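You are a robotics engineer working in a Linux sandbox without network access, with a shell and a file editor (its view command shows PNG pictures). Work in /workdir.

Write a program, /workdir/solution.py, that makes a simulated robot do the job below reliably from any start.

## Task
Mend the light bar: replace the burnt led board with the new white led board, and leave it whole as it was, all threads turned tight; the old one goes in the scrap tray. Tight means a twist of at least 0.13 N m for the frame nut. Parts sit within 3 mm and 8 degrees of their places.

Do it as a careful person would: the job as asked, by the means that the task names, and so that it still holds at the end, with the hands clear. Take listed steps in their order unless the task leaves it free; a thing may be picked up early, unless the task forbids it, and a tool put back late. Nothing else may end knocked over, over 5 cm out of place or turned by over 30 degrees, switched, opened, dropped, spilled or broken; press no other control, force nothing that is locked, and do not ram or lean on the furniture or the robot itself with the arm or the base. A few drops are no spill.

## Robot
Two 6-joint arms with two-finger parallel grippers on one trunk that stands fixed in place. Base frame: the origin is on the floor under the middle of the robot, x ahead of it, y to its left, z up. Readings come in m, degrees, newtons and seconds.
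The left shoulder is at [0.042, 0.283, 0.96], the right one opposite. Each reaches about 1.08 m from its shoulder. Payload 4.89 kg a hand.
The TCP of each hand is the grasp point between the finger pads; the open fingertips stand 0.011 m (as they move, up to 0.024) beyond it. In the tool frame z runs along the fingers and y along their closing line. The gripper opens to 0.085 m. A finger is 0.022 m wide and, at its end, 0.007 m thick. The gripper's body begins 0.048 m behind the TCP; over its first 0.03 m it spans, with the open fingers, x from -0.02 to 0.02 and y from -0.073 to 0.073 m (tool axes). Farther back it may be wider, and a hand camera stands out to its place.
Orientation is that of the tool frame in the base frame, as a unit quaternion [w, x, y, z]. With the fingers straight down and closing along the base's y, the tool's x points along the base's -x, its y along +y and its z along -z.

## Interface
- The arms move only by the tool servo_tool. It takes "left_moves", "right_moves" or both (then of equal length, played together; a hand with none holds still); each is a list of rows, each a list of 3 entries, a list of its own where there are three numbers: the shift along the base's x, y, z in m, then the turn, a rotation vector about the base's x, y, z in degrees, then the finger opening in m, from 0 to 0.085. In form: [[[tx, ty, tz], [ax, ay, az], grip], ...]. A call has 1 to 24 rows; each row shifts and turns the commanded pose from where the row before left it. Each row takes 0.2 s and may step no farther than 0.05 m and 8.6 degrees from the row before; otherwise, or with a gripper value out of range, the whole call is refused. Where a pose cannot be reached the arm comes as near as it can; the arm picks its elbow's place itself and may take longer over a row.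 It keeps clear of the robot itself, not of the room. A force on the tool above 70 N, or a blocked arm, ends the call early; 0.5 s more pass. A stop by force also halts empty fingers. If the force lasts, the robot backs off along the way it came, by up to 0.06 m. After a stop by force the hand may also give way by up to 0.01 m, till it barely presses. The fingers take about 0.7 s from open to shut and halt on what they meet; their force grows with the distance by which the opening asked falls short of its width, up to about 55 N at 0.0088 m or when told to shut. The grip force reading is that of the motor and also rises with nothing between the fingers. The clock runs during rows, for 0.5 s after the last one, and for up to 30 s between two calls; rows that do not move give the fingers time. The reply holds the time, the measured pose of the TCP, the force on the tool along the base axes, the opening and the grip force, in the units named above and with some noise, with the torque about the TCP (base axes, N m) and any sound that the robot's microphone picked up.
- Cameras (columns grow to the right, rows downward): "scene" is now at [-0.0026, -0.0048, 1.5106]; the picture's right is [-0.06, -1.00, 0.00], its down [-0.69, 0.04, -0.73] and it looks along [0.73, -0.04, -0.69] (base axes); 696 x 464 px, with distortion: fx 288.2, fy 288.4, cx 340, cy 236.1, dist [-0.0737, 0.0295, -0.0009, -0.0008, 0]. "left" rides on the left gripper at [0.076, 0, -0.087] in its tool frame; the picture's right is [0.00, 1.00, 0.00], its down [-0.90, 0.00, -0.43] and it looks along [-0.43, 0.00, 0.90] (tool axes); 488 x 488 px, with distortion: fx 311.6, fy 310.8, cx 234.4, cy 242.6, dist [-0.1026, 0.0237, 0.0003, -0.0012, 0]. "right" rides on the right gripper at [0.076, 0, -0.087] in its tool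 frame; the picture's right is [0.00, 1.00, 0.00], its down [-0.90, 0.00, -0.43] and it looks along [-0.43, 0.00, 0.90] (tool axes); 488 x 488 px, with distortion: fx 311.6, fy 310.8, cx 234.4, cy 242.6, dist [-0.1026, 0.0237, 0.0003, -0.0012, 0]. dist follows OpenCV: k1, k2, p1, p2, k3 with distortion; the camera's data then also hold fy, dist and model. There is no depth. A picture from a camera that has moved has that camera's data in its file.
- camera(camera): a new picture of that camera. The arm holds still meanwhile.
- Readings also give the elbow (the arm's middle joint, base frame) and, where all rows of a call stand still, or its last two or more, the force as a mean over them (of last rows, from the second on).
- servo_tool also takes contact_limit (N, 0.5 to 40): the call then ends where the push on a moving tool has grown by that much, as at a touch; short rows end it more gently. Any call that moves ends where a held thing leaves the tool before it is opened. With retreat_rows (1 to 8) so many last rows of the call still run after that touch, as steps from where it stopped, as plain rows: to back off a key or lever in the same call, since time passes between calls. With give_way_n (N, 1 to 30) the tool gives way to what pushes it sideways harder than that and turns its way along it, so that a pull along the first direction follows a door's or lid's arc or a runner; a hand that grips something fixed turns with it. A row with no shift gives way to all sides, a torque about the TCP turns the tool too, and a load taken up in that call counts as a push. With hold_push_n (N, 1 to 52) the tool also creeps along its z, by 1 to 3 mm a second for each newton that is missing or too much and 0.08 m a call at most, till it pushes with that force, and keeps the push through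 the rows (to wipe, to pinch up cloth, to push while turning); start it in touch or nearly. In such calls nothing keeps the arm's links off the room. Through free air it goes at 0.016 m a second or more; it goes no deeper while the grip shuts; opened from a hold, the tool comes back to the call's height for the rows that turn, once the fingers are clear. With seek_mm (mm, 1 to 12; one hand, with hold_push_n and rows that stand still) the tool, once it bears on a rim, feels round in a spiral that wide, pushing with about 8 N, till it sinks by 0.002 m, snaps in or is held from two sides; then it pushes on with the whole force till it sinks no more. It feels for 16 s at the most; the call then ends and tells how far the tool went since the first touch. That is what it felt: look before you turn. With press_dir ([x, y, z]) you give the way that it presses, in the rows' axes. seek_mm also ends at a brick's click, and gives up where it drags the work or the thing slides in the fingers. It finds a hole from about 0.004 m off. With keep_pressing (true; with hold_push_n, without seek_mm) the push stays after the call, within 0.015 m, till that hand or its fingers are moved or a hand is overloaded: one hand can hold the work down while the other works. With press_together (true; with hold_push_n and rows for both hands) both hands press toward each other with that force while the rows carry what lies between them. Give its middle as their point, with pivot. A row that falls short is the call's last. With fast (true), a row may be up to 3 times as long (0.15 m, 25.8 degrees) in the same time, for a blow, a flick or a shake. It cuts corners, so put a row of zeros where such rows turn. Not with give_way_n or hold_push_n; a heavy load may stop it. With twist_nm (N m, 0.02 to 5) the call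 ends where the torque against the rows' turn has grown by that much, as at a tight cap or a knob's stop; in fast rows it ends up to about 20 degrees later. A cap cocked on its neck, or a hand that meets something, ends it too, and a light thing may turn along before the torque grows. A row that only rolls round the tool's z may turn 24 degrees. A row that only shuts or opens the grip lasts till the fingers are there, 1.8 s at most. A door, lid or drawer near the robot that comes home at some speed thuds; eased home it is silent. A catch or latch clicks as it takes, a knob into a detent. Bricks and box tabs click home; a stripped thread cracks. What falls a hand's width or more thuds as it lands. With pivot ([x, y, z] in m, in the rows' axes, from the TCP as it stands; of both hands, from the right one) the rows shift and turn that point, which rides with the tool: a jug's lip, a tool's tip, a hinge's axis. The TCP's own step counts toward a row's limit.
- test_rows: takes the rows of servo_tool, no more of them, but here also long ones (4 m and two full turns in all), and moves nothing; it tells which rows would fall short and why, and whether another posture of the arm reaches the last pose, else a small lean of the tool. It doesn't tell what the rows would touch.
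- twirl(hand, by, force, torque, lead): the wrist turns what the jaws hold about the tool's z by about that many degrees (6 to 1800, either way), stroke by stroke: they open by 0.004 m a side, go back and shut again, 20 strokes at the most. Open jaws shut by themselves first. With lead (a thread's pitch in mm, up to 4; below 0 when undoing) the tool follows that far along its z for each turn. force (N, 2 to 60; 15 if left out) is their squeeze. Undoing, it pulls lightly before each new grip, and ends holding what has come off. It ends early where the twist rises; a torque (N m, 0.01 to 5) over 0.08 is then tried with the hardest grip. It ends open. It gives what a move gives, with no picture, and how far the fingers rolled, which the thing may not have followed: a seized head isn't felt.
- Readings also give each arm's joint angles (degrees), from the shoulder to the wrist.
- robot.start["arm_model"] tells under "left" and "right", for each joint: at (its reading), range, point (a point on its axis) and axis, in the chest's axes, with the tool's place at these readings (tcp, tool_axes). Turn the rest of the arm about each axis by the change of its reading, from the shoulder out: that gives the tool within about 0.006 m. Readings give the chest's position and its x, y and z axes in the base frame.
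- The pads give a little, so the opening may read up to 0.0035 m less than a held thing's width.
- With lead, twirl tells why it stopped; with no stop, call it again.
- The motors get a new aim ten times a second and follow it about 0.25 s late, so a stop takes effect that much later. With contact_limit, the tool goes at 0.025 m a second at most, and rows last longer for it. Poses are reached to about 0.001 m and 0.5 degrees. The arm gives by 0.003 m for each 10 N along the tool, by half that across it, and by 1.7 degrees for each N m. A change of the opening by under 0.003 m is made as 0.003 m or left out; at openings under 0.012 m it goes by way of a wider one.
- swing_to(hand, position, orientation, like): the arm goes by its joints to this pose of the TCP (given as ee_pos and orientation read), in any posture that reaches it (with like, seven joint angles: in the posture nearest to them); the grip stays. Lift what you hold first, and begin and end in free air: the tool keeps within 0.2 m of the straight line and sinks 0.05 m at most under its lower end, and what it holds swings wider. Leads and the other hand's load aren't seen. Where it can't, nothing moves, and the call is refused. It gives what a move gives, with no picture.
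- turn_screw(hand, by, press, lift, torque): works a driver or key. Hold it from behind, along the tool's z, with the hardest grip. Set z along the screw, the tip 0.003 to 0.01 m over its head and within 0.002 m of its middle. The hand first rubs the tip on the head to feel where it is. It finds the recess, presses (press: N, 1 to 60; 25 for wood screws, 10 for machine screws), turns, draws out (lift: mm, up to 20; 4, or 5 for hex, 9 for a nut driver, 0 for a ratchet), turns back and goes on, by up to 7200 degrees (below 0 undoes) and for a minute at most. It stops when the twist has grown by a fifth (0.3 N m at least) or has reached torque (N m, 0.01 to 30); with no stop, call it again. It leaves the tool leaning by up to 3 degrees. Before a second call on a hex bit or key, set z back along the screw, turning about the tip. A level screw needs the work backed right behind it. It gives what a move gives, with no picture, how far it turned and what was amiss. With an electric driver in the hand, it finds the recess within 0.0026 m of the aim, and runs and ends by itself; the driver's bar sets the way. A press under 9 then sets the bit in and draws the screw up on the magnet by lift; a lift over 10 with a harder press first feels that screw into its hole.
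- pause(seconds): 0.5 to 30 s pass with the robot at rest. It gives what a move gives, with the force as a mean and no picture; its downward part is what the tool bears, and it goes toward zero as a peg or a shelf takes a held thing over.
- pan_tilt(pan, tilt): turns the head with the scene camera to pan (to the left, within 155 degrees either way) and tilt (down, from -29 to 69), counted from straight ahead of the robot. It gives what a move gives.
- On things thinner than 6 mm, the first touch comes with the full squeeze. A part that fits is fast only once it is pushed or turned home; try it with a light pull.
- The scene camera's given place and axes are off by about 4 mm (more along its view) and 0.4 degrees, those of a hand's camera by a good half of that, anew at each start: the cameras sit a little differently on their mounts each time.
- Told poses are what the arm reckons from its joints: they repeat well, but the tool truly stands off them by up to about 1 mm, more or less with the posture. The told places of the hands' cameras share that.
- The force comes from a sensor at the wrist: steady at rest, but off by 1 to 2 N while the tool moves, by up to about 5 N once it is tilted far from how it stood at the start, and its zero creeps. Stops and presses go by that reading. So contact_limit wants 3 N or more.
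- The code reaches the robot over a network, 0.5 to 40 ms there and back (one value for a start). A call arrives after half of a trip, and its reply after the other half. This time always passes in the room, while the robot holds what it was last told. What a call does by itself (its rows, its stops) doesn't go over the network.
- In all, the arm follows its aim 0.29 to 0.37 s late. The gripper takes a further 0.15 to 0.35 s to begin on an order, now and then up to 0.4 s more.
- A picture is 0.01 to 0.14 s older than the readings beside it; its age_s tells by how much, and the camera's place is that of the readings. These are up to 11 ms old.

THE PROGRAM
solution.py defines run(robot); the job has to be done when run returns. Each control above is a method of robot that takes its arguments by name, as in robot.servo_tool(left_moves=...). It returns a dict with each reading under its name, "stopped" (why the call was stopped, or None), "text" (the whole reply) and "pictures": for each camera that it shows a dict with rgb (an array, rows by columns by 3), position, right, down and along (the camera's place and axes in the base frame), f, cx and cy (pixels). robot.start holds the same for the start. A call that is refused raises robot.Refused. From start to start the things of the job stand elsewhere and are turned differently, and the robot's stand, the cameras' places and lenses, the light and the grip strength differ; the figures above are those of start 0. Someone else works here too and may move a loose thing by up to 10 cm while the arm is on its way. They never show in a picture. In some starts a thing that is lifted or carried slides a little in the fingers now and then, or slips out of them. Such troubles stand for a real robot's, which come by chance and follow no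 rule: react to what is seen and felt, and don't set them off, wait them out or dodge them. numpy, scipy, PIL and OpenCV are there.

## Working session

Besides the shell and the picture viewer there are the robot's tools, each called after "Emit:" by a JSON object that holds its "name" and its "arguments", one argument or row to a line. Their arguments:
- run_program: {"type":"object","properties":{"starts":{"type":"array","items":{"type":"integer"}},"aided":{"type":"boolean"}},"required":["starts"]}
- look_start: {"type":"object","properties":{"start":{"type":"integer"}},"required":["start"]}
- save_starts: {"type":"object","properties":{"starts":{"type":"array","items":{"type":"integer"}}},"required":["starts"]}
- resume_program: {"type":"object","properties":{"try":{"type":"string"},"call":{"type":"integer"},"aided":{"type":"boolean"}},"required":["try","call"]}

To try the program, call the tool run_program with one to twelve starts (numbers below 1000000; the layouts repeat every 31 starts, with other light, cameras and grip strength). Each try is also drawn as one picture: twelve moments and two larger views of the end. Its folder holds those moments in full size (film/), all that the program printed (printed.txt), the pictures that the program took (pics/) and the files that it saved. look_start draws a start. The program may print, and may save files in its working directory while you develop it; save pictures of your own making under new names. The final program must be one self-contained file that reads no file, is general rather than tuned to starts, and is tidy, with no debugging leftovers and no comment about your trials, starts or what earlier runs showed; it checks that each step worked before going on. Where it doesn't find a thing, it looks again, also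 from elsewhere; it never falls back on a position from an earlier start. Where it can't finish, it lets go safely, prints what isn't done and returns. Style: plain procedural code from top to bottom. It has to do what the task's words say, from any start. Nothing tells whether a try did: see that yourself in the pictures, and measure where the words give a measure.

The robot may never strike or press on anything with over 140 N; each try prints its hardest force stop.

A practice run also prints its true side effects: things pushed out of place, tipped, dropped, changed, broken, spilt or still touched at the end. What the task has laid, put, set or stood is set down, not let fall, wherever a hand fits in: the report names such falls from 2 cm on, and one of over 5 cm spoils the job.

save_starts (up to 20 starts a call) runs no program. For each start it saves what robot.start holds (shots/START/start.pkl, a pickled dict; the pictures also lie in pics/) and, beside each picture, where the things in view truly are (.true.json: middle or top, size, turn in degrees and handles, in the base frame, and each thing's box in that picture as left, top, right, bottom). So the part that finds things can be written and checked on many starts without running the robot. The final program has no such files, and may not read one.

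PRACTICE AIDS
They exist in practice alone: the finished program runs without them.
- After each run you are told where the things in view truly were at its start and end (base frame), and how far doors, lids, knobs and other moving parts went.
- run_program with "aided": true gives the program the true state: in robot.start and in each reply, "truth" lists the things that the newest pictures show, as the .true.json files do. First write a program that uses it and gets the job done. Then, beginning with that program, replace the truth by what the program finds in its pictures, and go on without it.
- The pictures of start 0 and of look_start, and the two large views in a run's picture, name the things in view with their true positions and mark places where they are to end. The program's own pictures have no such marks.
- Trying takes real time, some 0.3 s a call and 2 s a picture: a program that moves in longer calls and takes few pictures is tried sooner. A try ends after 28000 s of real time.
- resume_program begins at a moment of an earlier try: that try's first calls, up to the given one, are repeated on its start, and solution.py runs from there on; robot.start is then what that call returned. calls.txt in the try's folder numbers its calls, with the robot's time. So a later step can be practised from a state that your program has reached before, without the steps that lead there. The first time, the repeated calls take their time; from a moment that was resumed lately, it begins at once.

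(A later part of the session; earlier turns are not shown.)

```bash
cd /workdir && cat src/a_geom.py src/b_shapes.py src/c_view.py
```

```text
from itertools import permutations, product

import cv2
import numpy as np
from scipy import ndimage
from scipy.spatial import KDTree
from scipy.spatial.transform import Rotation

# ---------------------------------------------------------------- poses (4 x 4 matrices)

def shift(x=0.0, y=0.0, z=0.0):
    pose = np.eye(4)
    pose[:3, 3] = x, y, z
    return pose


def turn(x=0.0, y=0.0, z=0.0):
    """The pose that turns by a rotation vector given in degrees."""
    pose = np.eye(4)
    pose[:3, :3] = Rotation.from_rotvec([x, y, z], degrees=True).as_matrix()
    return pose


def inverse(pose):
    return np.linalg.inv(pose)


def carry(pose, points):
    return np.asarray(points) @ pose[:3, :3].T + pose[:3, 3]


def turn_between(a, b):
    """The rotation vector in degrees, in base axes, that turns pose a into pose b."""
    return Rotation.from_matrix(b[:3, :3] @ a[:3, :3].T).as_rotvec(degrees=True)


def heading(pose):
    return np.degrees(np.arctan2(pose[1, 0], pose[0, 0]))


def tilt(pose):
    return np.degrees(np.arccos(np.clip(pose[2, 2], -1, 1)))


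def gap(a, b):
    return np.linalg.norm(a[:3, 3] - b[:3, 3])


def tip_length(opening):
    """How far the fingertips stand beyond the TCP."""
    return np.interp(opening, [0.02, 0.03, 0.04, 0.056, 0.07, 0.085],
                     [0.0244, 0.0239, 0.0228, 0.0200, 0.0165, 0.011])


# ---------------------------------------------------------------- shapes of the parts
# A shape is a list of convex pieces (material, corner points), in the order in which they cover
# each other. Its origin is the middle of its underside and its x runs along its length.

MAT, DARK, WHITE, RED, YELLOW, ORANGE, TAN, HOLE, UNSURE = range(9)


def box(x, y, z):
    return np.array([(a, b, c) for a in x for b in y for c in z]) / 1000


def disc(x, y, z, radius):
    angles = np.linspace(0, 2 * np.pi, 24, endpoint=False)
    return np.array([(x + radius * np.cos(a), y + radius * np.sin(a), c) for a in angles for c in z]) / 1000


def rounded(length, width, z, radius):
    return np.vstack([disc(a * (length / 2 - radius), b * (width / 2 - radius), z, radius)
                      for a in (-1, 1) for b in (-1, 1)])


def ring(material, outer, inner, z):
    """A rectangular ring, given by the half sizes of its outside and of its opening."""
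    (ox, oy), (ix, iy) = outer, inner
    return ([(material, box((-ox, ox), (s * iy, s * oy), z)) for s in (-1, 1)]
            + [(material, box((s * ix, s * ox), (-oy, oy), z)) for s in (-1, 1)])


def dome(foot):
    layers = [rounded(126 + 10 * np.cos(a), 28.3 + 10 * np.cos(a), [18.4 + 5 * np.sin(a)], 4.5 * np.cos(a))
              for a in np.radians([0, 22, 45, 68, 90])]
    return [(WHITE, np.vstack(layers + [rounded(136, 38.3, [foot], 4.5)]))]


def placed(shape, pose):
    return [(material, carry(pose, points)) for material, points in shape]


def studs(foot):
    return [(UNSURE, disc(x, 0, (foot, 38), 3)) for x in (-86, 86)]


LEDS = [box((s * x - 2.5, s * x + 2.5), (y - 2.5, y + 2.5), (2, 2.6))
        for s in (-1, 1) for x in (18, 28, 38, 48) for y in (-12, 0, 12)]
PLATE = box((-67, 67), (-20, 20), (0, 2))
BLOCK = [(DARK, box((-9, 9), (-11, 11), (2, 13)))]
PIN_HOLES = [(UNSURE, disc(x, 0, [2], 3.3)) for x in (-58, 58)]
NEW_BOARD = [(WHITE, PLATE)] + [(YELLOW, led) for led in LEDS] + PIN_HOLES + BLOCK
OLD_BOARD = ([(TAN, PLATE)] + [(UNSURE, box((s * 12, s * 53), (-17, 17), [2])) for s in (-1, 1)]
             + PIN_HOLES + BLOCK)
FLANGE = [(WHITE, box((-96, 96), (-25, 25), (0, 3)))]
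DIFFUSER = FLANGE + [(HOLE, disc(x, 0, [3], 3.2)) for x in (-86, 86)] + dome(3)
FRAME_RING = ring(DARK, (100, 28), (69, 20), (0, 10))
FRAME = [(DARK, box((-100, 100), (-28, 28), (0, 10))), (UNSURE, box((-70, 70), (-21, 21), [10]))]
NUT = [(RED, disc(0, 0, (0, 12), 5.9)), (RED, disc(0, 0, (12, 21), 10.2))]
TRAY = [(YELLOW, np.vstack([rounded(176, 81, [0], 6), rounded(180, 85, (3, 26), 8)]))]
BODY = [(DARK, np.vstack([box((-100, 100), (-27.4, 27.4), [0]), box((-100, 100), (-28, 28), [20])]))]
RIM = ring(DARK, (100, 28), (71, 23.5), [20])
JIG = [(ORANGE, box((a * x0, a * 107), (b * y0, b * 35), (0, 8)))
       for a in (-1, 1) for b in (-1, 1) for x0, y0 in ((84, 29), (101, 10))]

BOARD_SEAT = shift(z=0.006)
DIFFUSER_SEAT = shift(z=0.020)
FRAME_SEAT = shift(z=0.023)
NUT_SEATS = [shift(x, 0, 0.033) for x in (0.086, -0.086)]

EMPTY_BAR = JIG + BODY + studs(20)
BAR_WITH_OLD = JIG + BODY + placed(OLD_BOARD, BOARD_SEAT) + RIM + studs(20)
BAR_WITH_NEW = JIG + BODY + placed(NEW_BOARD, BOARD_SEAT) + RIM + studs(20)
BAR_WITH_DIFFUSER = JIG + BODY + placed(FLANGE + dome(3), DIFFUSER_SEAT) + studs(23)
BAR_WITH_FRAME = JIG + BODY + placed(FRAME_RING, FRAME_SEAT) + placed(dome(13), DIFFUSER_SEAT) + studs(33)
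WHOLE_BAR = BAR_WITH_FRAME + placed(NUT, NUT_SEATS[0]) + placed(NUT, NUT_SEATS[1])


def pads(opening):
    """The rubber pads on their metal plates, in the tool frame."""
    y, tip = 500 * opening, 1000 * tip_length(opening)
    face = [(s * (6 + 5 * np.cos(a)), tip - 5 + 5 * np.sin(a)) for s in (-1, 1) for a in np.radians([0, 30, 60, 90])]
    face += [(-11, tip - 37.5), (11, tip - 37.5)]
    return [piece for s in (-1, 1) for piece in (
        (UNSURE, box((-8, 8), (s * (y + 6), s * (y + 17)), (tip - 60, tip - 7))),
        (UNSURE, box((-11, 11), (s * (y + 3), s * (y + 8)), (tip - 37.5, tip))),
        (DARK, np.array([(x, s * (y + t), z) for x, z in face for t in (0, 1.3)]) / 1000))]


def gripper(opening):
    """Pieces that cover the gripper with a small margin, in the tool frame."""
    y, tip = 500 * opening, 1000 * tip_length(opening)
    pieces = [box((-30, 11), (-45, 45), (-80, -48))]
    for s in (-1, 1):
        knuckle = box((-13, 13), (s * (y + 3), s * (y + 19)), (tip - 52, tip - 39))
        elbow = box((-8, 8), (s * (y + 20), s * (y + 38)), (tip - 52, tip - 40))
        pieces += [box((-11.5, 11.5), (s * (y - 0.5), s * (y + 8.5)), (tip - 39, tip)),
                   box((-8, 8), (s * y, s * (y + 15)), (tip - 45, tip - 8)),
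                   np.vstack([knuckle, box((-18, 18), (s * 10, s * 40), (-70, -58))]),
                   np.vstack([elbow, box((-12, 12), (s * 30, s * 90), (-80, -62))])]
    return [(UNSURE, piece) for piece in pieces]


# ---------------------------------------------------------------- pictures

def pixels(view, points):
    q = carry(view['from_base'], points)
    return q[..., :2] / np.maximum(q[..., 2:], 0.005) * view['f'] + view['middle']


def outline(view, points):
    """The pixels of the points, and which of them lie on their hull, in turn."""
    uv = pixels(view, points)
    return uv, cv2.convexHull(uv.astype(np.float32), returnPoints=False)[:, 0]


def paint(view, shape, pose):
    """A picture that holds, for each pixel, the number of the piece seen there, or -1."""
    pieces = np.full(view['rgb'].shape[:2], -1, np.int16)
    for number, (_, points) in enumerate(shape):
        uv, hull = outline(view, carry(pose, points))
        cv2.fillConvexPoly(pieces, np.round(uv[hull] * 16).astype(np.int32), number, shift=4)
    return pieces


def materials(shape, pieces):
    return np.array([material for material, _ in shape] + [-1])[pieces]


def hiding(view, shape, pose):
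    """A copy of the view in which what lies behind the shape counts as hidden."""
    return dict(view, hidden=view['hidden'] | (paint(view, shape, pose) >= 0))


def shown_share(view, shape, pose):
    """How much of the shape lies in the clear part of the view."""
    points = carry(pose, np.vstack([points for _, points in shape]))
    low, high = points.min(axis=0), points.max(axis=0)
    lattice = np.random.default_rng(0).uniform(low, high, (200, 3))
    return 1 - ndimage.map_coordinates(view['hidden'], pixels(view, lattice).T[::-1], order=0, cval=1).mean()


def undistort(picture, pose):
    """A view: the picture without its distortion, with the camera's pose."""
    rows, columns = picture['rgb'].shape[:2]
    size = (columns + 60, rows + 60)
    f, middle = picture['f'], np.array([picture['cx'] + 30, picture['cy'] + 30])
    lens = np.array([[f, 0, picture['cx']], [0, picture.get('fy', f), picture['cy']], [0, 0, 1]])
    plain = np.array([[f, 0, middle[0]], [0, f, middle[1]], [0, 0, 1]])
    u, v = cv2.initUndistortRectifyMap(lens, np.array(picture.get('dist', [0] * 5), float), None, plain,
                                       size, cv2.CV_32FC1)
    rgb = cv2.remap(np.float32(picture['rgb']), u, v, cv2.INTER_CUBIC, borderMode=cv2.BORDER_REPLICATE)
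    hidden = (u < 2) | (v < 2) | (u > columns - 3) | (v > rows - 3)
    return dict(rgb=cv2.GaussianBlur(rgb, (0, 0), 0.7).clip(1, 255), hidden=hidden, f=f, middle=middle,
                pose=pose, from_base=inverse(pose))


# Mean and spread of each material's log brightness, log red over green and log blue over green.
COLOURS = {MAT: ((5.0, -0.21, 0.22), (0.40, 0.065, 0.075)),
           DARK: ((3.75, -0.01, 0.07), (0.42, 0.11, 0.17)),
           WHITE: ((5.35, 0.0, 0.03), (0.36, 0.05, 0.06)),
           RED: ((4.2, 1.35, 0.12), (0.60, 0.42, 0.20)),
           YELLOW: ((5.0, 0.14, -0.95), (0.45, 0.10, 0.33)),
           ORANGE: ((4.7, 0.55, -0.65), (0.45, 0.12, 0.30)),
           TAN: ((4.8, 0.15, -0.27), (0.42, 0.07, 0.11))}
MAT_COLOUR = np.array([130.0, 160.0, 200.0])


def mat_gain(view):
    """The gains that give the mat, the bluest large thing in the view, its own colour."""
    bright = view['rgb'][(view['rgb'][..., 1] > 80) & ~view['hidden']]
    if len(bright) < 500:
        return np.ones(3)
    blueness = bright[:, 2] / bright[:, 0]
    top = np.percentile(blueness, 88)
    gain = MAT_COLOUR / np.median(bright[np.abs(blueness / top - 1) < 0.12], axis=0)
    return gain if 0.7 < gain[2] / gain[0] < 1.4 else np.ones(3)


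def classify(view, gain):
    """Adds to the view how likely each pixel is to show each material."""
    rgb = view['rgb'] * np.float32(gain)
    logs = np.log(rgb + 8)
    features = np.dstack([np.log(rgb.mean(axis=2) + 8), logs[..., 0] - logs[..., 1], logs[..., 2] - logs[..., 1]])
    likely = np.array([np.exp(-0.5 * (((features - np.float32(mean)) / np.float32(spread)) ** 2).sum(axis=2))
                       for mean, spread in COLOURS.values()])
    likely /= likely.sum(axis=0) + 0.002
    view['likely'] = np.concatenate([likely, 1 - likely[[WHITE]]])
    return view


def edge_points(view, shape, pose):
    """Points of the shape on its visible edges, their outward normals in the picture and their materials."""
    pieces = paint(view, shape, pose)
    labels = materials(shape, pieces)
    labels[view['hidden']] = UNSURE
    found = [np.zeros((0, 7))]
    for number, (material, points) in enumerate(shape):
        if material in (UNSURE, ORANGE):
            continue
        uv, hull = outline(view, carry(pose, points))
        loop = np.append(hull, hull[0])
        sides = np.diff(uv[loop], axis=0)
        lengths = np.linalg.norm(sides, axis=1) + 1e-9
        ends = np.cumsum(lengths)
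        along = np.arange(1.5, min(ends[-1], 4000), 3.0)
        side = np.searchsorted(ends, along)
        back = ((ends[side] - along) / lengths[side])[:, None]
        on_edge = points[loop[side]] * back + points[loop[side + 1]] * (1 - back)
        normals = sides[side, ::-1] * [1, -1] / lengths[side, None]
        found.append(np.column_stack([on_edge, normals, np.full((len(side), 2), (material, number))]))
    found = np.vstack(found)
    uv = pixels(view, carry(pose, found[:, :3]))
    inside, outside = ((uv + step * found[:, 3:5]).T[::-1] for step in (-1.2, 1.5))
    own = ndimage.map_coordinates(np.where(view['hidden'], -1, pieces), inside, order=0, cval=-1) == found[:, 6]
    beyond = ndimage.map_coordinates(labels, outside, order=0, cval=UNSURE)
    found = found[own & (beyond != found[:, 5]) & (beyond != UNSURE)]
    return found[:, :3], found[:, 3:5], found[:, 5].astype(int)


def find_edges(view, uv, normals, material, reach):
    """How far along each normal its material ends in the picture, and how clearly (0 to 1)."""
    steps = np.arange(-reach - 2.5, reach + 2.6, 0.5)
    line = np.float32(uv[:, None] + normals[:, None] * steps[:, None])
    rgb = cv2.remap(view['rgb'], line, None, cv2.INTER_LINEAR, borderMode=cv2.BORDER_REPLICATE)
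    layer = np.broadcast_to(material[:, None], line.shape[:2])
    likely = ndimage.map_coordinates(view['likely'], [layer, line[..., 1], line[..., 0]], order=1, mode='nearest')
    slope = np.linalg.norm(rgb[:, 6:-2] - rgb[:, 2:-6], axis=2)
    before, here, after = slope[:, :-2], slope[:, 1:-1], slope[:, 2:]
    clear = (likely[:, :-10] - likely[:, 10:]).clip(0, 1) * (here >= before) * (here > after) * (here > 10)
    best = np.argmax(clear * np.sqrt(here) * np.exp(-0.7 * (steps[5:-5] / reach) ** 2), axis=1)
    before, here, after, clear = (a[np.arange(len(uv)), best] for a in (before, here, after, clear))
    return steps[5:-5][best] + 0.25 * (after - before) / np.maximum(2 * here - before - after, 1e-3), clear


def nudged(pose, change):
    """The pose moved along its own axes (mm) and turned about them (degrees)."""
    return pose @ shift(*change[:3] / 1000) @ turn(*change[3:6])


def fit(view, shape, guess, spread, reaches=(12, 8, 5, 3, 2)):
    """Lays the shape's edges on those in the picture.

    spread says how far the guess may be off (mm and degrees, in its own axes). Returns the pose and
    the share of the shape's visible edges that lie on an edge of the right material.
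    """
    change, share = np.zeros(7), 0.0
    stiffness = np.diag(1 / np.append(spread, 0.3) ** 2)
    for reach in reaches:
        points, normals, material = edge_points(view, shape, nudged(guess, change))
        if len(points) < 12:
            return guess, 0.0

        def across(c):
            return (pixels(view, carry(nudged(guess, c), points)) * normals).sum(axis=1) + c[6]

        uv = pixels(view, carry(nudged(guess, change), points))
        offsets, clear = find_edges(view, uv, normals, material, reach)
        wanted = (uv * normals).sum(axis=1) + offsets
        slopes = np.column_stack([(across(change + step) - across(change)) / 0.01 for step in 0.01 * np.eye(7)])
        for scale in np.array([0.6, 0.4, 0.3, 0.25]) * reach:
            miss = wanted - across(change)
            weights = 0.25 * clear / (1 + (miss / scale) ** 2) ** 2 / max(scale, 0.6) ** 2
            change = change + np.linalg.solve(slopes.T @ (slopes * weights[:, None]) + stiffness,
                                              slopes.T @ (weights * miss) - stiffness @ change)
        share = np.mean((clear > 0.3) & (np.abs(wanted - across(change)) < 1.3))
    return nudged(guess, change), share


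def agreement(view, shape, pose):
    """How well the inside of the shape shows its materials: the mean over them, from 0 to 1."""
    labels = materials(shape, paint(view, shape, pose))
    shares = []
    for material in set(material for material, _ in shape) - {UNSURE, HOLE, ORANGE}:
        area = cv2.erode(np.uint8((labels == material) & ~view['hidden']), np.ones((3, 3))) > 0
        if area.sum() > 8:
            shares.append(view['likely'][material][area].mean())
    return np.mean(shares) if shares else 0.0


def candidates(view, shape, height, region, headings, count=5):
    """The level poses in the region (x0, x1, y0, y1) at which the view looks most like the shape."""
    cell, half = 0.002, 75
    x, y = np.meshgrid(np.arange(*region[:2], cell), np.arange(region[3], region[2], -cell))
    level = height + np.mean(np.vstack([points for _, points in shape])[:, 2])
    uv = np.float32(pixels(view, np.dstack([x, y, np.full_like(x, level)])))
    shown = cv2.remap(np.float32(~view['hidden']), uv, None, cv2.INTER_NEAREST)
    if not shown.any():
        return []
    likely = [cv2.remap(layer, uv, None, cv2.INTER_LINEAR) * shown for layer in view['likely']]

    # The templates are painted by a camera in the same place that looks straight down.
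    eye, middle = view['pose'][:3, 3], np.array([x[shown > 0].mean(), y[shown > 0].mean()])
    plan = dict(rgb=np.zeros((2 * half + 1,) * 2), from_base=inverse(shift(*eye) @ turn(180)),
                f=(eye[2] - level) / cell, middle=half + (eye[:2] - middle) * [1, -1] / cell)

    def mean_under(layer, area):
        kernel = np.float32(area) / area.sum()
        return (cv2.filter2D(likely[layer], -1, kernel, borderType=cv2.BORDER_CONSTANT)
                / np.maximum(cv2.filter2D(shown, -1, kernel, borderType=cv2.BORDER_CONSTANT), 0.7))

    scores = []
    for angle in headings:
        labels = materials(shape, paint(plan, shape, shift(*middle, height) @ turn(z=angle)))
        seen = [m for m in range(HOLE) if (labels == m).any()]
        around = ndimage.binary_dilation(labels >= 0, iterations=5) & ~ndimage.binary_dilation(labels >= 0)
        scores.append(np.mean([mean_under(m, labels == m) for m in seen], axis=0)
                      - 0.5 * mean_under(shape[0][0], around))
    best, angles = np.max(scores, axis=0), np.array(headings)[np.argmax(scores, axis=0)]
    found = []
    while len(found) < count and best.max() > 0.15:
        at = np.unravel_index(np.argmax(best), best.shape)
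        found.append(shift(x[at], y[at], height) @ turn(z=angles[at]))
        best[np.hypot(x - x[at], y - y[at]) < 0.02] = 0
    return found
```

```bash
cd /workdir && cat src/d_arm.py
```

```text
# ---------------------------------------------------------------- arms

HANDS = ('left', 'right')
DOWN = turn(y=180)
STATE = {}
ARMS = {}


def reading(hand, name):
    return np.array(STATE['reply'][f'{hand}_{name}'])


def tool(hand):
    pose = shift(*reading(hand, 'ee_pos'))
    pose[:3, :3] = Rotation.from_quat(np.roll(reading(hand, 'orientation'), -1)).as_matrix()
    return pose


def camera_pose(picture):
    pose = shift(*picture['position'])
    pose[:3, :3] = Rotation.from_matrix(np.column_stack([picture[a] for a in ('right', 'down', 'along')])).as_matrix()
    return pose


def begin(robot):
    STATE.update(robot=robot, reply=robot.start, places={}, blocked=[], view=None)
    for hand, side in zip(HANDS, (1, -1)):
        base = np.add(robot.start['chest position'], robot.start['arm_model'][hand]['point'][0])
        ARMS[hand] = dict(aim=tool(hand), opening=0.085, side=side, base=base, gain=None, mount=None,
                          held=None, parked=False, rest=shift(0.5, 0.45 * side, 1.05) @ DOWN)


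def posture(hand, pose):
    """How far the elbow is bent (below 0: out of reach) and the wrist rolled with the tool at this pose, in degrees."""
    wrist = pose[:3, 3] - 0.242 * pose[:3, 2] - ARMS[hand]['base']
    swing = np.arctan2(wrist[1], wrist[0]) + ARMS[hand]['side'] * np.arcsin(0.1336 / np.hypot(*wrist[:2]))
    outward, across = np.array([np.cos(swing), np.sin(swing), 0]), np.array([-np.sin(swing), np.cos(swing), 0])
    link = np.cross(across, pose[:3, 2])
    joint = wrist + 0.1 * link / np.linalg.norm(link)
    bend = ((joint @ outward) ** 2 + joint[2] ** 2 - 0.425 ** 2 - 0.392 ** 2) / (2 * 0.425 * 0.392)
    return (np.degrees(np.arccos(bend)) if bend < 1 else 100 * (1 - bend),
            np.degrees(np.arctan2(link @ pose[:3, 1], link @ pose[:3, 0])))


def elbow(hand, pose):
    """The elbow's bend at this pose; below 0 if the pose is out of reach or too near the wrist's stop."""
    bend, roll = posture(hand, pose)
    return bend if abs(roll) < 158 else -90.0


def easiest(options):
    """Of the options (hand, tool poses, result), best first, the first that its hand reaches with ease."""
    bends = [min(elbow(hand, pose) for pose in poses) for hand, poses, _ in options]
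    hand, _, result = options[np.argmax(np.minimum(bends, 24))]
    if max(bends) < 4:
        raise RuntimeError('it is out of reach')
    return hand, result


def servo(hand, poses, openings=None, **options):
    """Takes the hand through the poses, a row each. Returns why it was stopped, or None."""
    arm = ARMS[hand]
    openings = openings or [arm['opening']] * len(poses)
    for first in range(0, len(poses), 24):
        rows = []
        for pose, opening in zip(poses[first:first + 24], openings[first:first + 24]):
            step = np.round(pose[:3, 3] - arm['aim'][:3, 3], 4)
            spin = np.round(turn_between(arm['aim'], pose), 1)
            arm['aim'][:3] = np.column_stack([turn(*spin)[:3, :3] @ arm['aim'][:3, :3], arm['aim'][:3, 3] + step])
            arm['opening'] = float(opening)
            rows.append([step.tolist(), spin.tolist(), arm['opening']])
        STATE['reply'] = STATE['robot'].servo_tool(**{f'{hand}_moves': rows}, **options)
        stopped = STATE['reply']['stopped']
        dev_servo(hand, rows, options)  #D
        free, off = np.linalg.norm(reading(hand, 'wrist_force')) < 2.5, gap(tool(hand), arm['aim'])
        if free and (off > 0.005 or np.linalg.norm(turn_between(tool(hand), arm['aim'])) > 4):
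            stopped = stopped or 'it fell short'
        if stopped:
            arm['aim'] = tool(hand)
            return stopped
        if free and off > 0.002:
            dev('NOTE rebased', off * 1000)  #D
            arm['aim'][:3, 3] = tool(hand)[:3, 3]
    return None


def line(start, end, step=0.04):
    """Poses from start to end, the last step short so that the arm arrives exactly."""
    spin, length = turn_between(start, end), gap(start, end)
    count = int(max(1, np.ceil(length / step), np.ceil(np.linalg.norm(spin) / 8)))
    parts = np.arange(1, count + 1) / count
    if length / count > 0.005:
        parts = np.append(parts * (1 - 0.003 / length), 1)
    poses = [turn(*spin * part) @ start for part in parts]
    for pose, part in zip(poses, parts):
        pose[:3, 3] = start[:3, 3] + (end[:3, 3] - start[:3, 3]) * part
    return poses


def move(hand, *stations, step=0.04, **options):
    """Takes the hand from station to station. The wrist unwinds first where the short turn would pass its stop."""
    poses = [ARMS[hand]['aim']]
    for station in stations:
        roll = posture(hand, poses[-1])[1]
        if abs(posture(hand, station)[1] - roll) > 170:
            poses += line(poses[-1], poses[-1] @ turn(z=roll))
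        poses += line(poses[-1], station, step)
    return servo(hand, poses[1:], **options)


def set_opening(hand, opening):
    servo(hand, [ARMS[hand]['aim'].copy()], [opening])
    return reading(hand, 'opening')


def raised(pose, height):
    return shift(z=height) @ pose


def at_least(pose, z):
    return raised(pose, max(z - pose[2, 3], 0))


def rise(hand, height):
    return move(hand, raised(ARMS[hand]['aim'], height), step=0.01)


def travel(hand, target, opening=None):
    """Takes the hand up, over and down to the target, with the other hand out of the way."""
    arm = ARMS[hand]
    for other in HANDS:
        if other != hand and target is not arm['rest']:
            park(other)
    arm['parked'] = False
    arm['opening'] = opening or arm['opening']
    clear = STATE.get('mat', WORK_HEIGHT) + 0.085
    stations = [at_least(arm['aim'], clear), at_least(target, clear), target]
    for _ in range(3):
        stopped = move(hand, *stations)
        if not stopped:
            return
        stations[0] = raised(arm['aim'], 0.02)
    raise RuntimeError(f'the {hand} arm was stopped: {stopped}')


def park(hand):
    if not ARMS[hand]['parked']:
        travel(hand, ARMS[hand]['rest'])
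        ARMS[hand]['parked'] = True


def look(hand):
    """A view from the hand's camera."""
    arm = ARMS[hand]
    STATE['reply'] = STATE['robot'].pause(seconds=0.5)
    shot = STATE['robot'].camera(camera=hand)
    dev_shot(hand, shot)  #D
    picture = shot['pictures'][hand]
    view = undistort(picture, camera_pose(picture) if arm['mount'] is None else tool(hand) @ arm['mount'])
    view['frame'] = view['hidden']
    view = hiding(view, gripper(reading(hand, 'opening')), tool(hand))
    STATE['view'] = classify(view, mat_gain(view) if arm['gain'] is None else arm['gain'])
    return view


def look_over(x, y, height=0.22, spin=0):
    """A view down on this place from the hand that gets there most easily, turned inward by spin.

    A hand that holds a part takes the view itself and stays low.
    """
    for hand, arm in ARMS.items():
        if arm['held']:
            pose = shift(x - arm['aim'][0, 3], y - arm['aim'][1, 3]) @ arm['aim']
            if elbow(hand, pose) > 4:
                move(hand, pose, step=0.02)
            return hiding(look(hand), PARTS[arm['held']]['shape'], tool(hand) @ inverse(arm['grip']))
    hands = sorted(HANDS, key=lambda hand: -y * ARMS[hand]['side'])
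    poses = [(hand, shift(x - 0.04, y, STATE.get('mat', WORK_HEIGHT)) @ turn(y=-lean) @ shift(z=height)
              @ turn(z=-spin * ARMS[hand]['side']) @ DOWN) for lean in (0, 8, 16, 24, 32) for hand in hands]
    hand, pose = easiest([(hand, [pose], pose) for hand, pose in poses])
    travel(hand, pose, 0.085)
    return look(hand)


def calibrate(hand):
    """Finds where the camera truly sits on the hand, from the open fingers seen against the mat."""
    arm, results = ARMS[hand], []
    for along, out in ((0.24, 0.115), (0.17, 0.14), (0.3, 0.14), (0.0, 0.16)):
        place = carry(STATE['bar'], [along * arm['side'], out, 0.11])
        travel(hand, shift(*place) @ turn(y=8) @ DOWN, 0.085)
        view = look(hand)
        seen, share = fit(dict(view, hidden=view['frame']), pads(reading(hand, 'opening')), tool(hand),
                          (4, 4, 4, 0.01, 0.01, 0.01), (20, 14, 8, 5, 3, 2))
        dev('calibrate', hand, share, dev_diff(seen, tool(hand)), mat_gain(view))  #D
        results.append((share, inverse(seen) @ view['pose'], mat_gain(view)))
        if share > 0.75:
            break
    share, arm['mount'], arm['gain'] = max(results, key=lambda result: result[0])
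    if share < 0.5:
        raise RuntimeError(f'the {hand} camera does not show its fingers clearly')
```

```bash
cd /workdir && sed -n 1,400p src/e_task.py
```

```text
# ---------------------------------------------------------------- finding things

WORK_HEIGHT = 0.76
AIMED_TWIST, LEAST_TWIST = 0.235, 0.17

# width: between the pads; open, shut, clear, turn: the openings asked; hold: where the fingertips go on the part;
# leeway: shifts from there, where they are cramped; across: the turn of the hand against the part; carry: its height over the mat on the way;
# room: the space it needs on the mat (mm); under, whole: the bar without and with it.
NUT_PART = dict(shape=NUT, width=0.0203, open=0.032, shut=0.014, clear=0.029, turn=0.015, hold=(0, 0, 0.0125),
                across=0, carry=0.046, room=(56, 44))
BOARD_PART = dict(width=0.018, open=0.03, shut=0.0125, hold=(0, 0, 0.0045), across=-90, carry=0.049,
                  leeway=[(0, 0, 0), (0, 0, 0.003)], room=(146, 70), seat=BOARD_SEAT, under=EMPTY_BAR)
PARTS = {
    'left nut': dict(NUT_PART, seat=NUT_SEATS[0]),
    'right nut': dict(NUT_PART, seat=NUT_SEATS[1]),
    'frame': dict(shape=FRAME, width=0.056, open=0.072, shut=0.051, hold=(0.012, 0, 0.0025), across=180,
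                  leeway=[(x, 0, z) for z in (0, 0.003) for x in (0, -0.025, 0.025)],
                  carry=0.055, room=(210, 84), seat=FRAME_SEAT, under=BAR_WITH_DIFFUSER, whole=BAR_WITH_FRAME),
    'diffuser': dict(shape=DIFFUSER, width=0.038, open=0.056, shut=0.033, hold=(0.012, 0, 0.006), across=180,
                     leeway=[(x, 0, z) for z in (0, 0.003, 0.006) for x in (0, -0.025, 0.025, -0.045)],
                     carry=0.049, room=(210, 84), seat=DIFFUSER_SEAT, under=BAR_WITH_NEW, whole=BAR_WITH_DIFFUSER),
    'burnt board': dict(BOARD_PART, shape=OLD_BOARD),
    'white board': dict(BOARD_PART, shape=NEW_BOARD, whole=BAR_WITH_NEW),
    'wedged board': dict(BOARD_PART, shape=NEW_BOARD, width=0.04, open=0.054, shut=0.034, carry=0.062),
    'tray': dict(shape=TRAY),
}
NUTS = ('left nut', 'right nut')

APRON = [(MAT, box((-130, 130), (-50, 120), [0]))]
LEAFLET = [(UNSURE, np.vstack([box((-215, 215), [-62], [0]), box((-215, 215), [-215], [260])]))]
AROUND_POCKET = ring(UNSURE, (140, 70), (71, 23.5), [20])
BODY_ENDS = [(UNSURE, box((s * 92, s * 104), (-28, 28), [20])) for s in (-1, 1)]
WIDE = (16, 12, 8, 5, 3, 2)

# The middle of a nut and of its head, and how a nut may rest: upright, on its side or on its head.
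MIDDLE, HEAD = shift(z=0.0125), shift(z=0.0165)
NUT_RESTS = [turn(z=angle) @ turn(y=slant) for slant, step in ((0, 360), (71, 20), (90, 20), (155, 45), (180, 360))
             for angle in range(0, 360, step)]


def level(pose, angle=None):
    return shift(*pose[:3, 3]) @ turn(z=heading(pose) if angle is None else angle)


def seat(name):
    return STATE['bar'] @ PARTS[name]['seat']


def bar_in(view, region):
    """The whole bar's pose in a hand's view, or None."""
    for guess in candidates(view, WHOLE_BAR[len(JIG):], WORK_HEIGHT, region, range(74, 107, 8)):
        pose, share = fit(view, WHOLE_BAR, guess, (8, 8, 15, 0.1, 0.1, 5), WIDE)
        dev('bar', share, pose)  #D
        if share > 0.55:
            return level(pose)
    return None


def find_bar():
    """Spots the bar from the head, or failing that sweeps the table, and finds it from a hand."""
    picture = STATE['robot'].camera(camera='scene')['pictures']['scene']
    view = undistort(picture, camera_pose(picture))
    table = [(UNSURE, box((600, 1050), (-450, 600), [1000 * WORK_HEIGHT]))]
    classify(view, mat_gain(dict(view, hidden=paint(view, table, np.eye(4)) < 0)))
    spotted = candidates(view, APRON + WHOLE_BAR[len(JIG):], WORK_HEIGHT, (0.55, 1.1, -0.4, 0.5), (82, 90, 98))
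    sweep = [(x, y) for x in (0.8, 0.65, 0.95) for y in (0.1, -0.15, 0.35)]
    for x, y in [pose[:2, 3] for pose in spotted] + sweep:
        pose = bar_in(look_over(x - 0.04, y), (x - 0.2, x + 0.12, y - 0.25, y + 0.25))
        if pose is not None:
            STATE.update(bar=pose, mat=pose[2, 3])
            return
    raise RuntimeError('the light bar was not found')


def measure_bar(view, shape, height_spread=0.7):
    """Follows the bar as it shifts in its holder. Tells whether it looks like the shape."""
    guess = raised(STATE['bar'], STATE['mat'] - STATE['bar'][2, 3])
    for spread, reaches in ((1.5, (6, 4, 3, 2)), (6, WIDE)):
        pose, share = fit(view, shape, guess, (spread, spread, height_spread, 0.1, 0.1, spread / 2), reaches)
        dev('measure bar', share, agreement(view, shape, pose), dev_truth('bar', pose))  #D
        if share > 0.55 or (share > 0.35 and agreement(view, shape, pose) > 0.85):
            STATE['bar'] = level(pose)
            return True
    return False


def lowest(name, pose):
    return min(carry(pose, points)[:, 2].min() for _, points in PARTS[name]['shape'])


def resting_nuts(view, guess):
    """Poses in which a nut near the guess may rest on the mat or the frame, best match of the red patch first."""
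    shown = ~view['hidden'] & (paint(view, [(RED, disc(0, 0, (-12, 12), 24))], level(guess @ MIDDLE)) >= 0)
    red = view['likely'][RED] * shown
    if red.sum() < 50:
        return []
    row, column = ndimage.center_of_mass(red)
    eye, ray = view['pose'][:3, 3], view['pose'][:3, :3] @ [*((column, row) - view['middle']), view['f']]
    scored = []
    for ground in (STATE['mat'], STATE['mat'] + 0.033):
        for rest in NUT_RESTS:
            pose = rest @ inverse(MIDDLE)
            pose = shift(*eye + ray * (ground - lowest(NUTS[0], pose) - eye[2]) / ray[2]) @ pose
            area = (paint(view, NUT, pose) >= 0) & shown
            scored.append((red[area].sum() / (area.sum() + red[~area].sum()), pose))
    return [pose for _, pose in sorted(scored, key=lambda each: -each[0])]


def fit_nut(view, guess):
    """The pose of a nut that rests in any way near the guess, and the share of its edges seen."""
    def fitted(pose):
        slant = 10 if 20 < tilt(pose) < 170 else 0.1
        return fit(view, NUT, pose, (3, 3, 2, slant, slant, 0.1), WIDE)

    fits = [fitted(level(guess) if tilt(guess) < 20 else guess)]
    if fits[0][1] < 0.88:
        rests = resting_nuts(view, guess)
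        fits += [fitted(pose) for pose in rests[:6] + [pose for pose in rests if tilt(pose) < 1]]
    dev('   nut fits', np.array([share for _, share in fits]))  #D
    pose, share = max(fits, key=lambda found: found[1] + 0.04 * (tilt(found[0]) < 20) + 0.02 * (found is fits[0]))
    return pose @ turn(z=heading(inverse(pose) @ guess)), share


def match(view, name, guess, spread=None):
    """The part's pose near the guess, and the share of its edges seen there: 0 if it doesn't look like the part.

    The pose is level unless a tilt fits clearly better.
    """
    shape = PARTS[name]['shape']
    if 'board' in name and gap(guess, seat(name)) < 0.012:
        view = hiding(view, AROUND_POCKET, STATE['bar'])
    if name == 'frame' and spread:
        view = hiding(view, BODY_ENDS, STATE['bar'])
    if spread:
        pose, share = fit(view, shape, guess, spread, WIDE)
    elif name in NUTS:
        pose, share = fit_nut(view, guess)
    else:
        pose, share = fit(view, shape, guess, (6, 6, 6, 8, 5, 5), WIDE)
        flat, flat_share = fit(view, shape, level(pose), (3, 3, 3, 0.1, 0.1, 2), WIDE[2:])
        if flat_share > share - 0.06 and tilt(pose) < 12:
            pose, share = level(flat), flat_share
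    alike, shown = agreement(view, shape, pose), shown_share(view, shape, pose)
    dev('sight', name, share, alike, shown, dev_truth(name, pose))  #D
    enough = 0.65 if name in NUTS and not spread else 0.5
    return pose, share * (share > enough and alike > 0.5 and shown > 0.3)


def best_match(view, name, guesses):
    """The part's pose that fits the view best, starting from these guesses, or None."""
    found = [match(view, name, guess) for guess in guesses]
    found = [(share - 0.0005 * tilt(pose), pose) for pose, share in found if share > 0]
    return max(found, key=lambda each: each[0], default=(0, None))[1]


def slants(view, name, guess):
    """Poses in which a long part that is seen at the guess may lean on something."""
    if name in NUTS or name == 'tray':
        return []
    eye, poses = view['pose'][:3, 3], []
    ray = (guess @ shift(z=0.005))[:3, 3] - eye
    for roll, pitch in [(roll, 0) for roll in (-60, -30, 30, 60)] + [(0, pitch) for pitch in (-24, -12, 12, 24)]:
        pose = turn(z=heading(guess)) @ turn(roll, pitch) @ shift(z=-0.005)
        poses.append(shift(*eye + ray * (STATE['mat'] - lowest(name, pose) - eye[2]) / ray[2]) @ pose)
    return poses


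def led_guesses(view):
    """Poses of the white board, at any slant, that put its LEDs on the yellow dots in the view."""
    yellowness = np.log((view['rgb'][..., 1] + 20) / (view['rgb'][..., 2] + 20))
    peaks = ndimage.gaussian_filter(yellowness, 0.5) - ndimage.gaussian_filter(yellowness, 2.5) > 0.08
    patches, count = ndimage.label(peaks & ~view['hidden'] & (ndimage.uniform_filter(view['likely'][WHITE], 19) > 0.1))
    if count < 16:
        return []
    dots = np.array(ndimage.center_of_mass(peaks, patches, range(1, count + 1)))[:, ::-1]
    leds, tree, pairs = np.array([led.mean(axis=0) for led in LEDS]) * (1, 1, 0), KDTree(dots), []
    for dot in dots:
        for along, across in permutations(dots[tree.query(dot, 6)[1][1:]] - dot, 2):
            expected = dot + (leds[:, :2] - (0.028, 0)) / (0.01, 0.012) @ [along, across]
            for _ in range(4):
                misses, nearest = tree.query(expected)
                hit = misses < 0.25 * np.linalg.norm(along)
                if len(set(nearest[hit])) < 9:
                    break
                warp = cv2.findHomography(leds[hit, :2], dots[nearest[hit]])[0]
                if warp is None:
                    break
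                expected = cv2.perspectiveTransform(leds[None, :, :2], warp)[0]
            else:
                pairs.append((len(set(nearest[hit])), leds[hit], dots[nearest[hit]]))
    count, leds, dots = max(pairs, key=lambda pair: pair[0], default=(0, None, None))
    dev('leds', count, len(pairs), len(tree.data))  #D
    if count < 16:
        return []
    _, spins, places, _ = cv2.solvePnPGeneric(leds, (dots - view['middle']) / view['f'], np.eye(3), None,
                                              flags=cv2.SOLVEPNP_IPPE)
    poses = [shift(*place.ravel()) @ turn(*np.degrees(spin.ravel())) for spin, place in zip(spins, places)]
    return [view['pose'] @ pose @ turn(180 * (pose[:3, 2] @ pose[:3, 3] > 0)) @ shift(z=-0.0026)
            for pose in poses if np.isfinite(pose).all()]


def spot(view, name):
    """The part's pose anywhere in the view, on the mat or else on the bar, or None."""
    x, y = STATE['bar'][:2, 3]
    view = hiding(view, LEAFLET, STATE['bar'])
    for other in NUTS:
        if other != name:
            view = hiding(view, [(UNSURE, disc(0, 0, (0, 23), 13))], STATE['places'][other])
    shape, headings = PARTS[name]['shape'], [0] if name in NUTS else range(0, 180, 8)
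    on_mat = candidates(view, shape, STATE['mat'], (x - 0.165, x + 0.2, y - 0.55, y + 0.55), headings)
    on_bar = candidates(view, shape, STATE['mat'] + 0.03, (x - 0.06, x + 0.06, y - 0.2, y + 0.2), headings)
    last = [STATE['places'][name]] if name in STATE['places'] else []
    leaning = [pose for guess in last + on_mat[:2] + on_bar[:2] for pose in slants(view, name, guess)]
    return best_match(view, name, last + on_mat + on_bar + leaning + (led_guesses(view) if shape is NEW_BOARD else []))


def search(name):
    """Looks for the part in the last view, along the mat and at last from behind, nearest its last place first."""
    dev('search', name)  #D
    last = STATE['places'].get(name, STATE['bar'] @ shift(-0.25))
    pose = spot(STATE['view'], name)
    for out, alongs, height, spin in ((0.05, (-0.25, 0, 0.25), 0.22, 0), (-0.01, (-0.38, -0.12, 0.12, 0.38), 0.22, 0),
                                      (-0.05, (-0.17, 0, 0.17), 0.17, 135)):
        for place in sorted((STATE['bar'] @ shift(along, out) for along in alongs), key=lambda at: gap(at, last)):
            if pose is None:
                pose = spot(look_over(*place[:2, 3], height, spin), name)
    if pose is None:
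        raise RuntimeError(f'the {name} was not found')
    STATE['places'][name] = pose
    return pose


def locate(name, guess):
    """Notes where the part is: at the guess in the last view, or wherever a search finds it."""
    seen, share = match(STATE['view'], name, guess)
    as_expected = name in NUTS or share > 0.9 or (share > 0.6 and gap(seen, guess) < 0.004)
    STATE['places'][name] = seen if share else guess
    return seen if share and as_expected else search(name)


def free_place(name, near, size=None):
    """A bare place on the mat where the part can be laid down. Where it lies itself counts as bare."""
    length, width = size or PARTS[name]['room']
    if name in NUTS and not size:
        offers = [(along, out) for along in np.arange(-0.129, 0.3, 0.043) for out in (0.078, 0.112)]
    else:
        offers = [(along / 1000, 0.095) for along in range(-300, 301, 30) if abs(along) + length / 2 < 365]
        offers += [(0.24, 0), (-0.24, 0)]
    room = [(MAT, box((-length / 2, length / 2), (-width / 2, width / 2), (0, 4)))]
    places = sorted((STATE['bar'] @ shift(along, out) for along, out in offers), key=lambda place: gap(place, near))
    view, covered = STATE['view'], []
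    for place in places:
        if shown_share(view, room, place) < 0.85:
            view = look_over(*place[:2, 3])
        inside = (paint(view, room, place) >= 0) & ~view['hidden']
        own = ndimage.binary_dilation(paint(view, PARTS[name]['shape'], STATE['places'][name]) >= 0, iterations=4)
        other = ndimage.binary_opening((view['likely'][MAT] < 0.2) & ~own, iterations=2)
        covered.append(length * width * ((other & inside).sum() + 1) / (inside.sum() + 1))
        dev('free', name, place, covered[-1])  #D
        if covered[-1] < 80:
            break
    if min(covered) > 0.08 * length * width:
        raise RuntimeError(f'there is no room to lay the {name} down')
    return places[np.argmin(covered)]


# ---------------------------------------------------------------- handling parts

def pinch(width, lean):
    """The tool's pose that has its fingertips just round the origin, leaning about its closing line."""
    return turn(y=-lean) @ DOWN @ shift(z=0.004 - tip_length(width))


def grasp(name, lean):
    """The tool's pose in the part's frame."""
    part = PARTS[name]
    return (shift(*part['hold']) @ shift(z=0.004 + 0.008 * abs(np.sin(np.radians(lean))))
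            @ turn(z=part['across']) @ pinch(part['width'], lean))


def facing(hand, pose, more=0):
    """The upright pose at this place whose x points away from the hand's shoulder, turned by some more."""
    away = pose[:3, 3] - ARMS[hand]['base']
    return level(pose, np.degrees(np.arctan2(away[1], away[0])) + more)


def cramped(name, pose):
    """Whether the open fingertips, with the tool at this pose, would meet the mat, a nut or what they met before."""
    half, tip = 500 * PARTS[name]['open'], 1000 * tip_length(PARTS[name]['width'])
    tips = carry(pose, box((-7, 7), (-half - 6, -half, half, half + 6), [tip]))
    heads = [(STATE['places'][nut] @ HEAD)[:3, 3] for nut in NUTS]
    return (tips[:, 2].min() < STATE['mat'] or any(np.linalg.norm(tips - head, axis=1).min() < 0.022 for head in heads)
            or any(gap(pose, blocked) < 0.012 for blocked in STATE['blocked']))


def choose_grasp(name, pose, goal):
    """The hand and grasp that serve at the part's pose and at its goal, and that pose, turned to suit."""
    options = []
    for hand in HANDS:
        if name in NUTS:
            ends = [facing(hand, place, more) for place in (pose, goal) for more in (-45, 45)]
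            choices = [(grasp(name, lean), facing(hand, pose), ends) for lean in (0, 4, 7, 10, 13, 16)]
        else:
            choices = []
            for lean, turned in product(range(-40, 41, 5), (pose, pose @ turn(z=180))):
                grips = [shift(*offset) @ grasp(name, lean) for offset in PARTS[name]['leeway']]
                choices.append((min(grips, key=lambda grip: cramped(name, turned @ grip)), turned, [turned, goal]))
        for grip, turned, places in choices:
            poses = [raised(place @ grip, height) for place in places for height in (0, 0.045)]
            slant = max(180 - tilt(each) for each in poses)
            cost = slant + np.linalg.norm(turn_between(poses[0], poses[-1])) / 20 + 3 * ARMS[hand]['parked']
            options.append((cost, (hand, poses, (grip, turned))))
    hand, (grip, turned) = easiest([option for _, option in sorted(options, key=lambda option: option[0])])
    dev('grasp', name, hand, 180 - tilt(grip), elbow(hand, turned @ grip), elbow(hand, goal @ grip))  #D
    return hand, grip, turned


def holding(hand):
    name = ARMS[hand]['held']
    return name is not None and -0.002 < reading(hand, 'opening') - PARTS[name]['width'] < 0.006


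def in_hand(hand):
    """The pose of the part that the hand holds."""
    return tool(hand) @ inverse(ARMS[hand]['grip'])


def over(name, pose):
    """The pose at carrying height above this one."""
    return raised(pose, STATE['mat'] + PARTS[name]['carry'] - lowest(name, pose))


def felt(hand, name):
    """The upright part of the force or torque on the resting hand, as a mean of some readings."""
    values = []
    for _ in range(3):
        STATE['reply'] = STATE['robot'].pause(seconds=0.5)
        values.append(reading(hand, name)[2])
    return np.mean(values)


def backed(pose, distance):
    """The tool's pose drawn upward, square to its closing line."""
    up = (0, 0, 1) - pose[2, 1] * pose[:3, 1]
    return shift(*distance * up / np.linalg.norm(up)) @ pose


def approach(hand, name, pose, grip):
    """Looks at the part from close above and brings the open fingers round it. Tells whether they are there."""
    travel(hand, backed(pose @ grip, 0.045), PARTS[name]['open'])
    look(hand)
    seen = locate(name, pose)
    if gap(seen, pose) > 0.008 or np.linalg.norm(turn_between(seen, pose)) > 8 or gap(tool(hand), seen @ grip) > 0.06:
        return False
    ARMS[hand]['grip'] = grip
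    move(hand, backed(seen @ grip, 0.03))
    if not move(hand, seen @ grip, step=0.004, contact_limit=5):
        return True
    nearly = gap(tool(hand), seen @ grip) < 0.003
    STATE['blocked'].append(seen @ grip)
    move(hand, backed(ARMS[hand]['aim'], 0.0015 if nearly else 0.03), step=0.01)
    ARMS[hand]['grip'] = inverse(seen) @ ARMS[hand]['aim']
    return nearly


def reach_for(name, goal, survey=None):
    """Brings an open hand round the part, and returns the hand.

    With survey, the same hand first measures the bar, which has that shape, from above the goal.
    """
    places, surveyed = STATE['places'], None
    STATE['blocked'].clear()
    if name not in places:
        search(name)
    for _ in range(8):
        if name in NUTS:
            stand_up(name)
        hand, grip, pose = choose_grasp(name, places[name], goal)
        if survey and surveyed != hand:
            travel(hand, raised(goal @ grip, 0.035), PARTS[name]['open'])
            if not measure_bar(look(hand), survey):
                raise RuntimeError(f'the bar is not ready for the {name}')
            surveyed = hand
        if approach(hand, name, pose, grip):
            return hand
    raise RuntimeError(f'the fingers could not be brought round the {name}')


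def check_grip(hand):
    """Sees how the part sits in the fingers. Returns how far its corners have slid, or None if it isn't seen."""
    arm = ARMS[hand]
    name, believed = arm['held'], in_hand(hand)
    closing = np.abs(arm['grip'][:3, 1])
    spread = np.concatenate([3.5 - 3.2 * closing, 0.3 + 5 * closing])
    seen, share = match(look(hand), name, believed, tuple(spread))
    if not (share and holding(hand)):
        return None
    dev('   slid', dev_diff(seen, believed))  #D
    arm['grip'] = inverse(seen) @ tool(hand)
    STATE['view'] = hiding(STATE['view'], PARTS[name]['shape'], seen)
```

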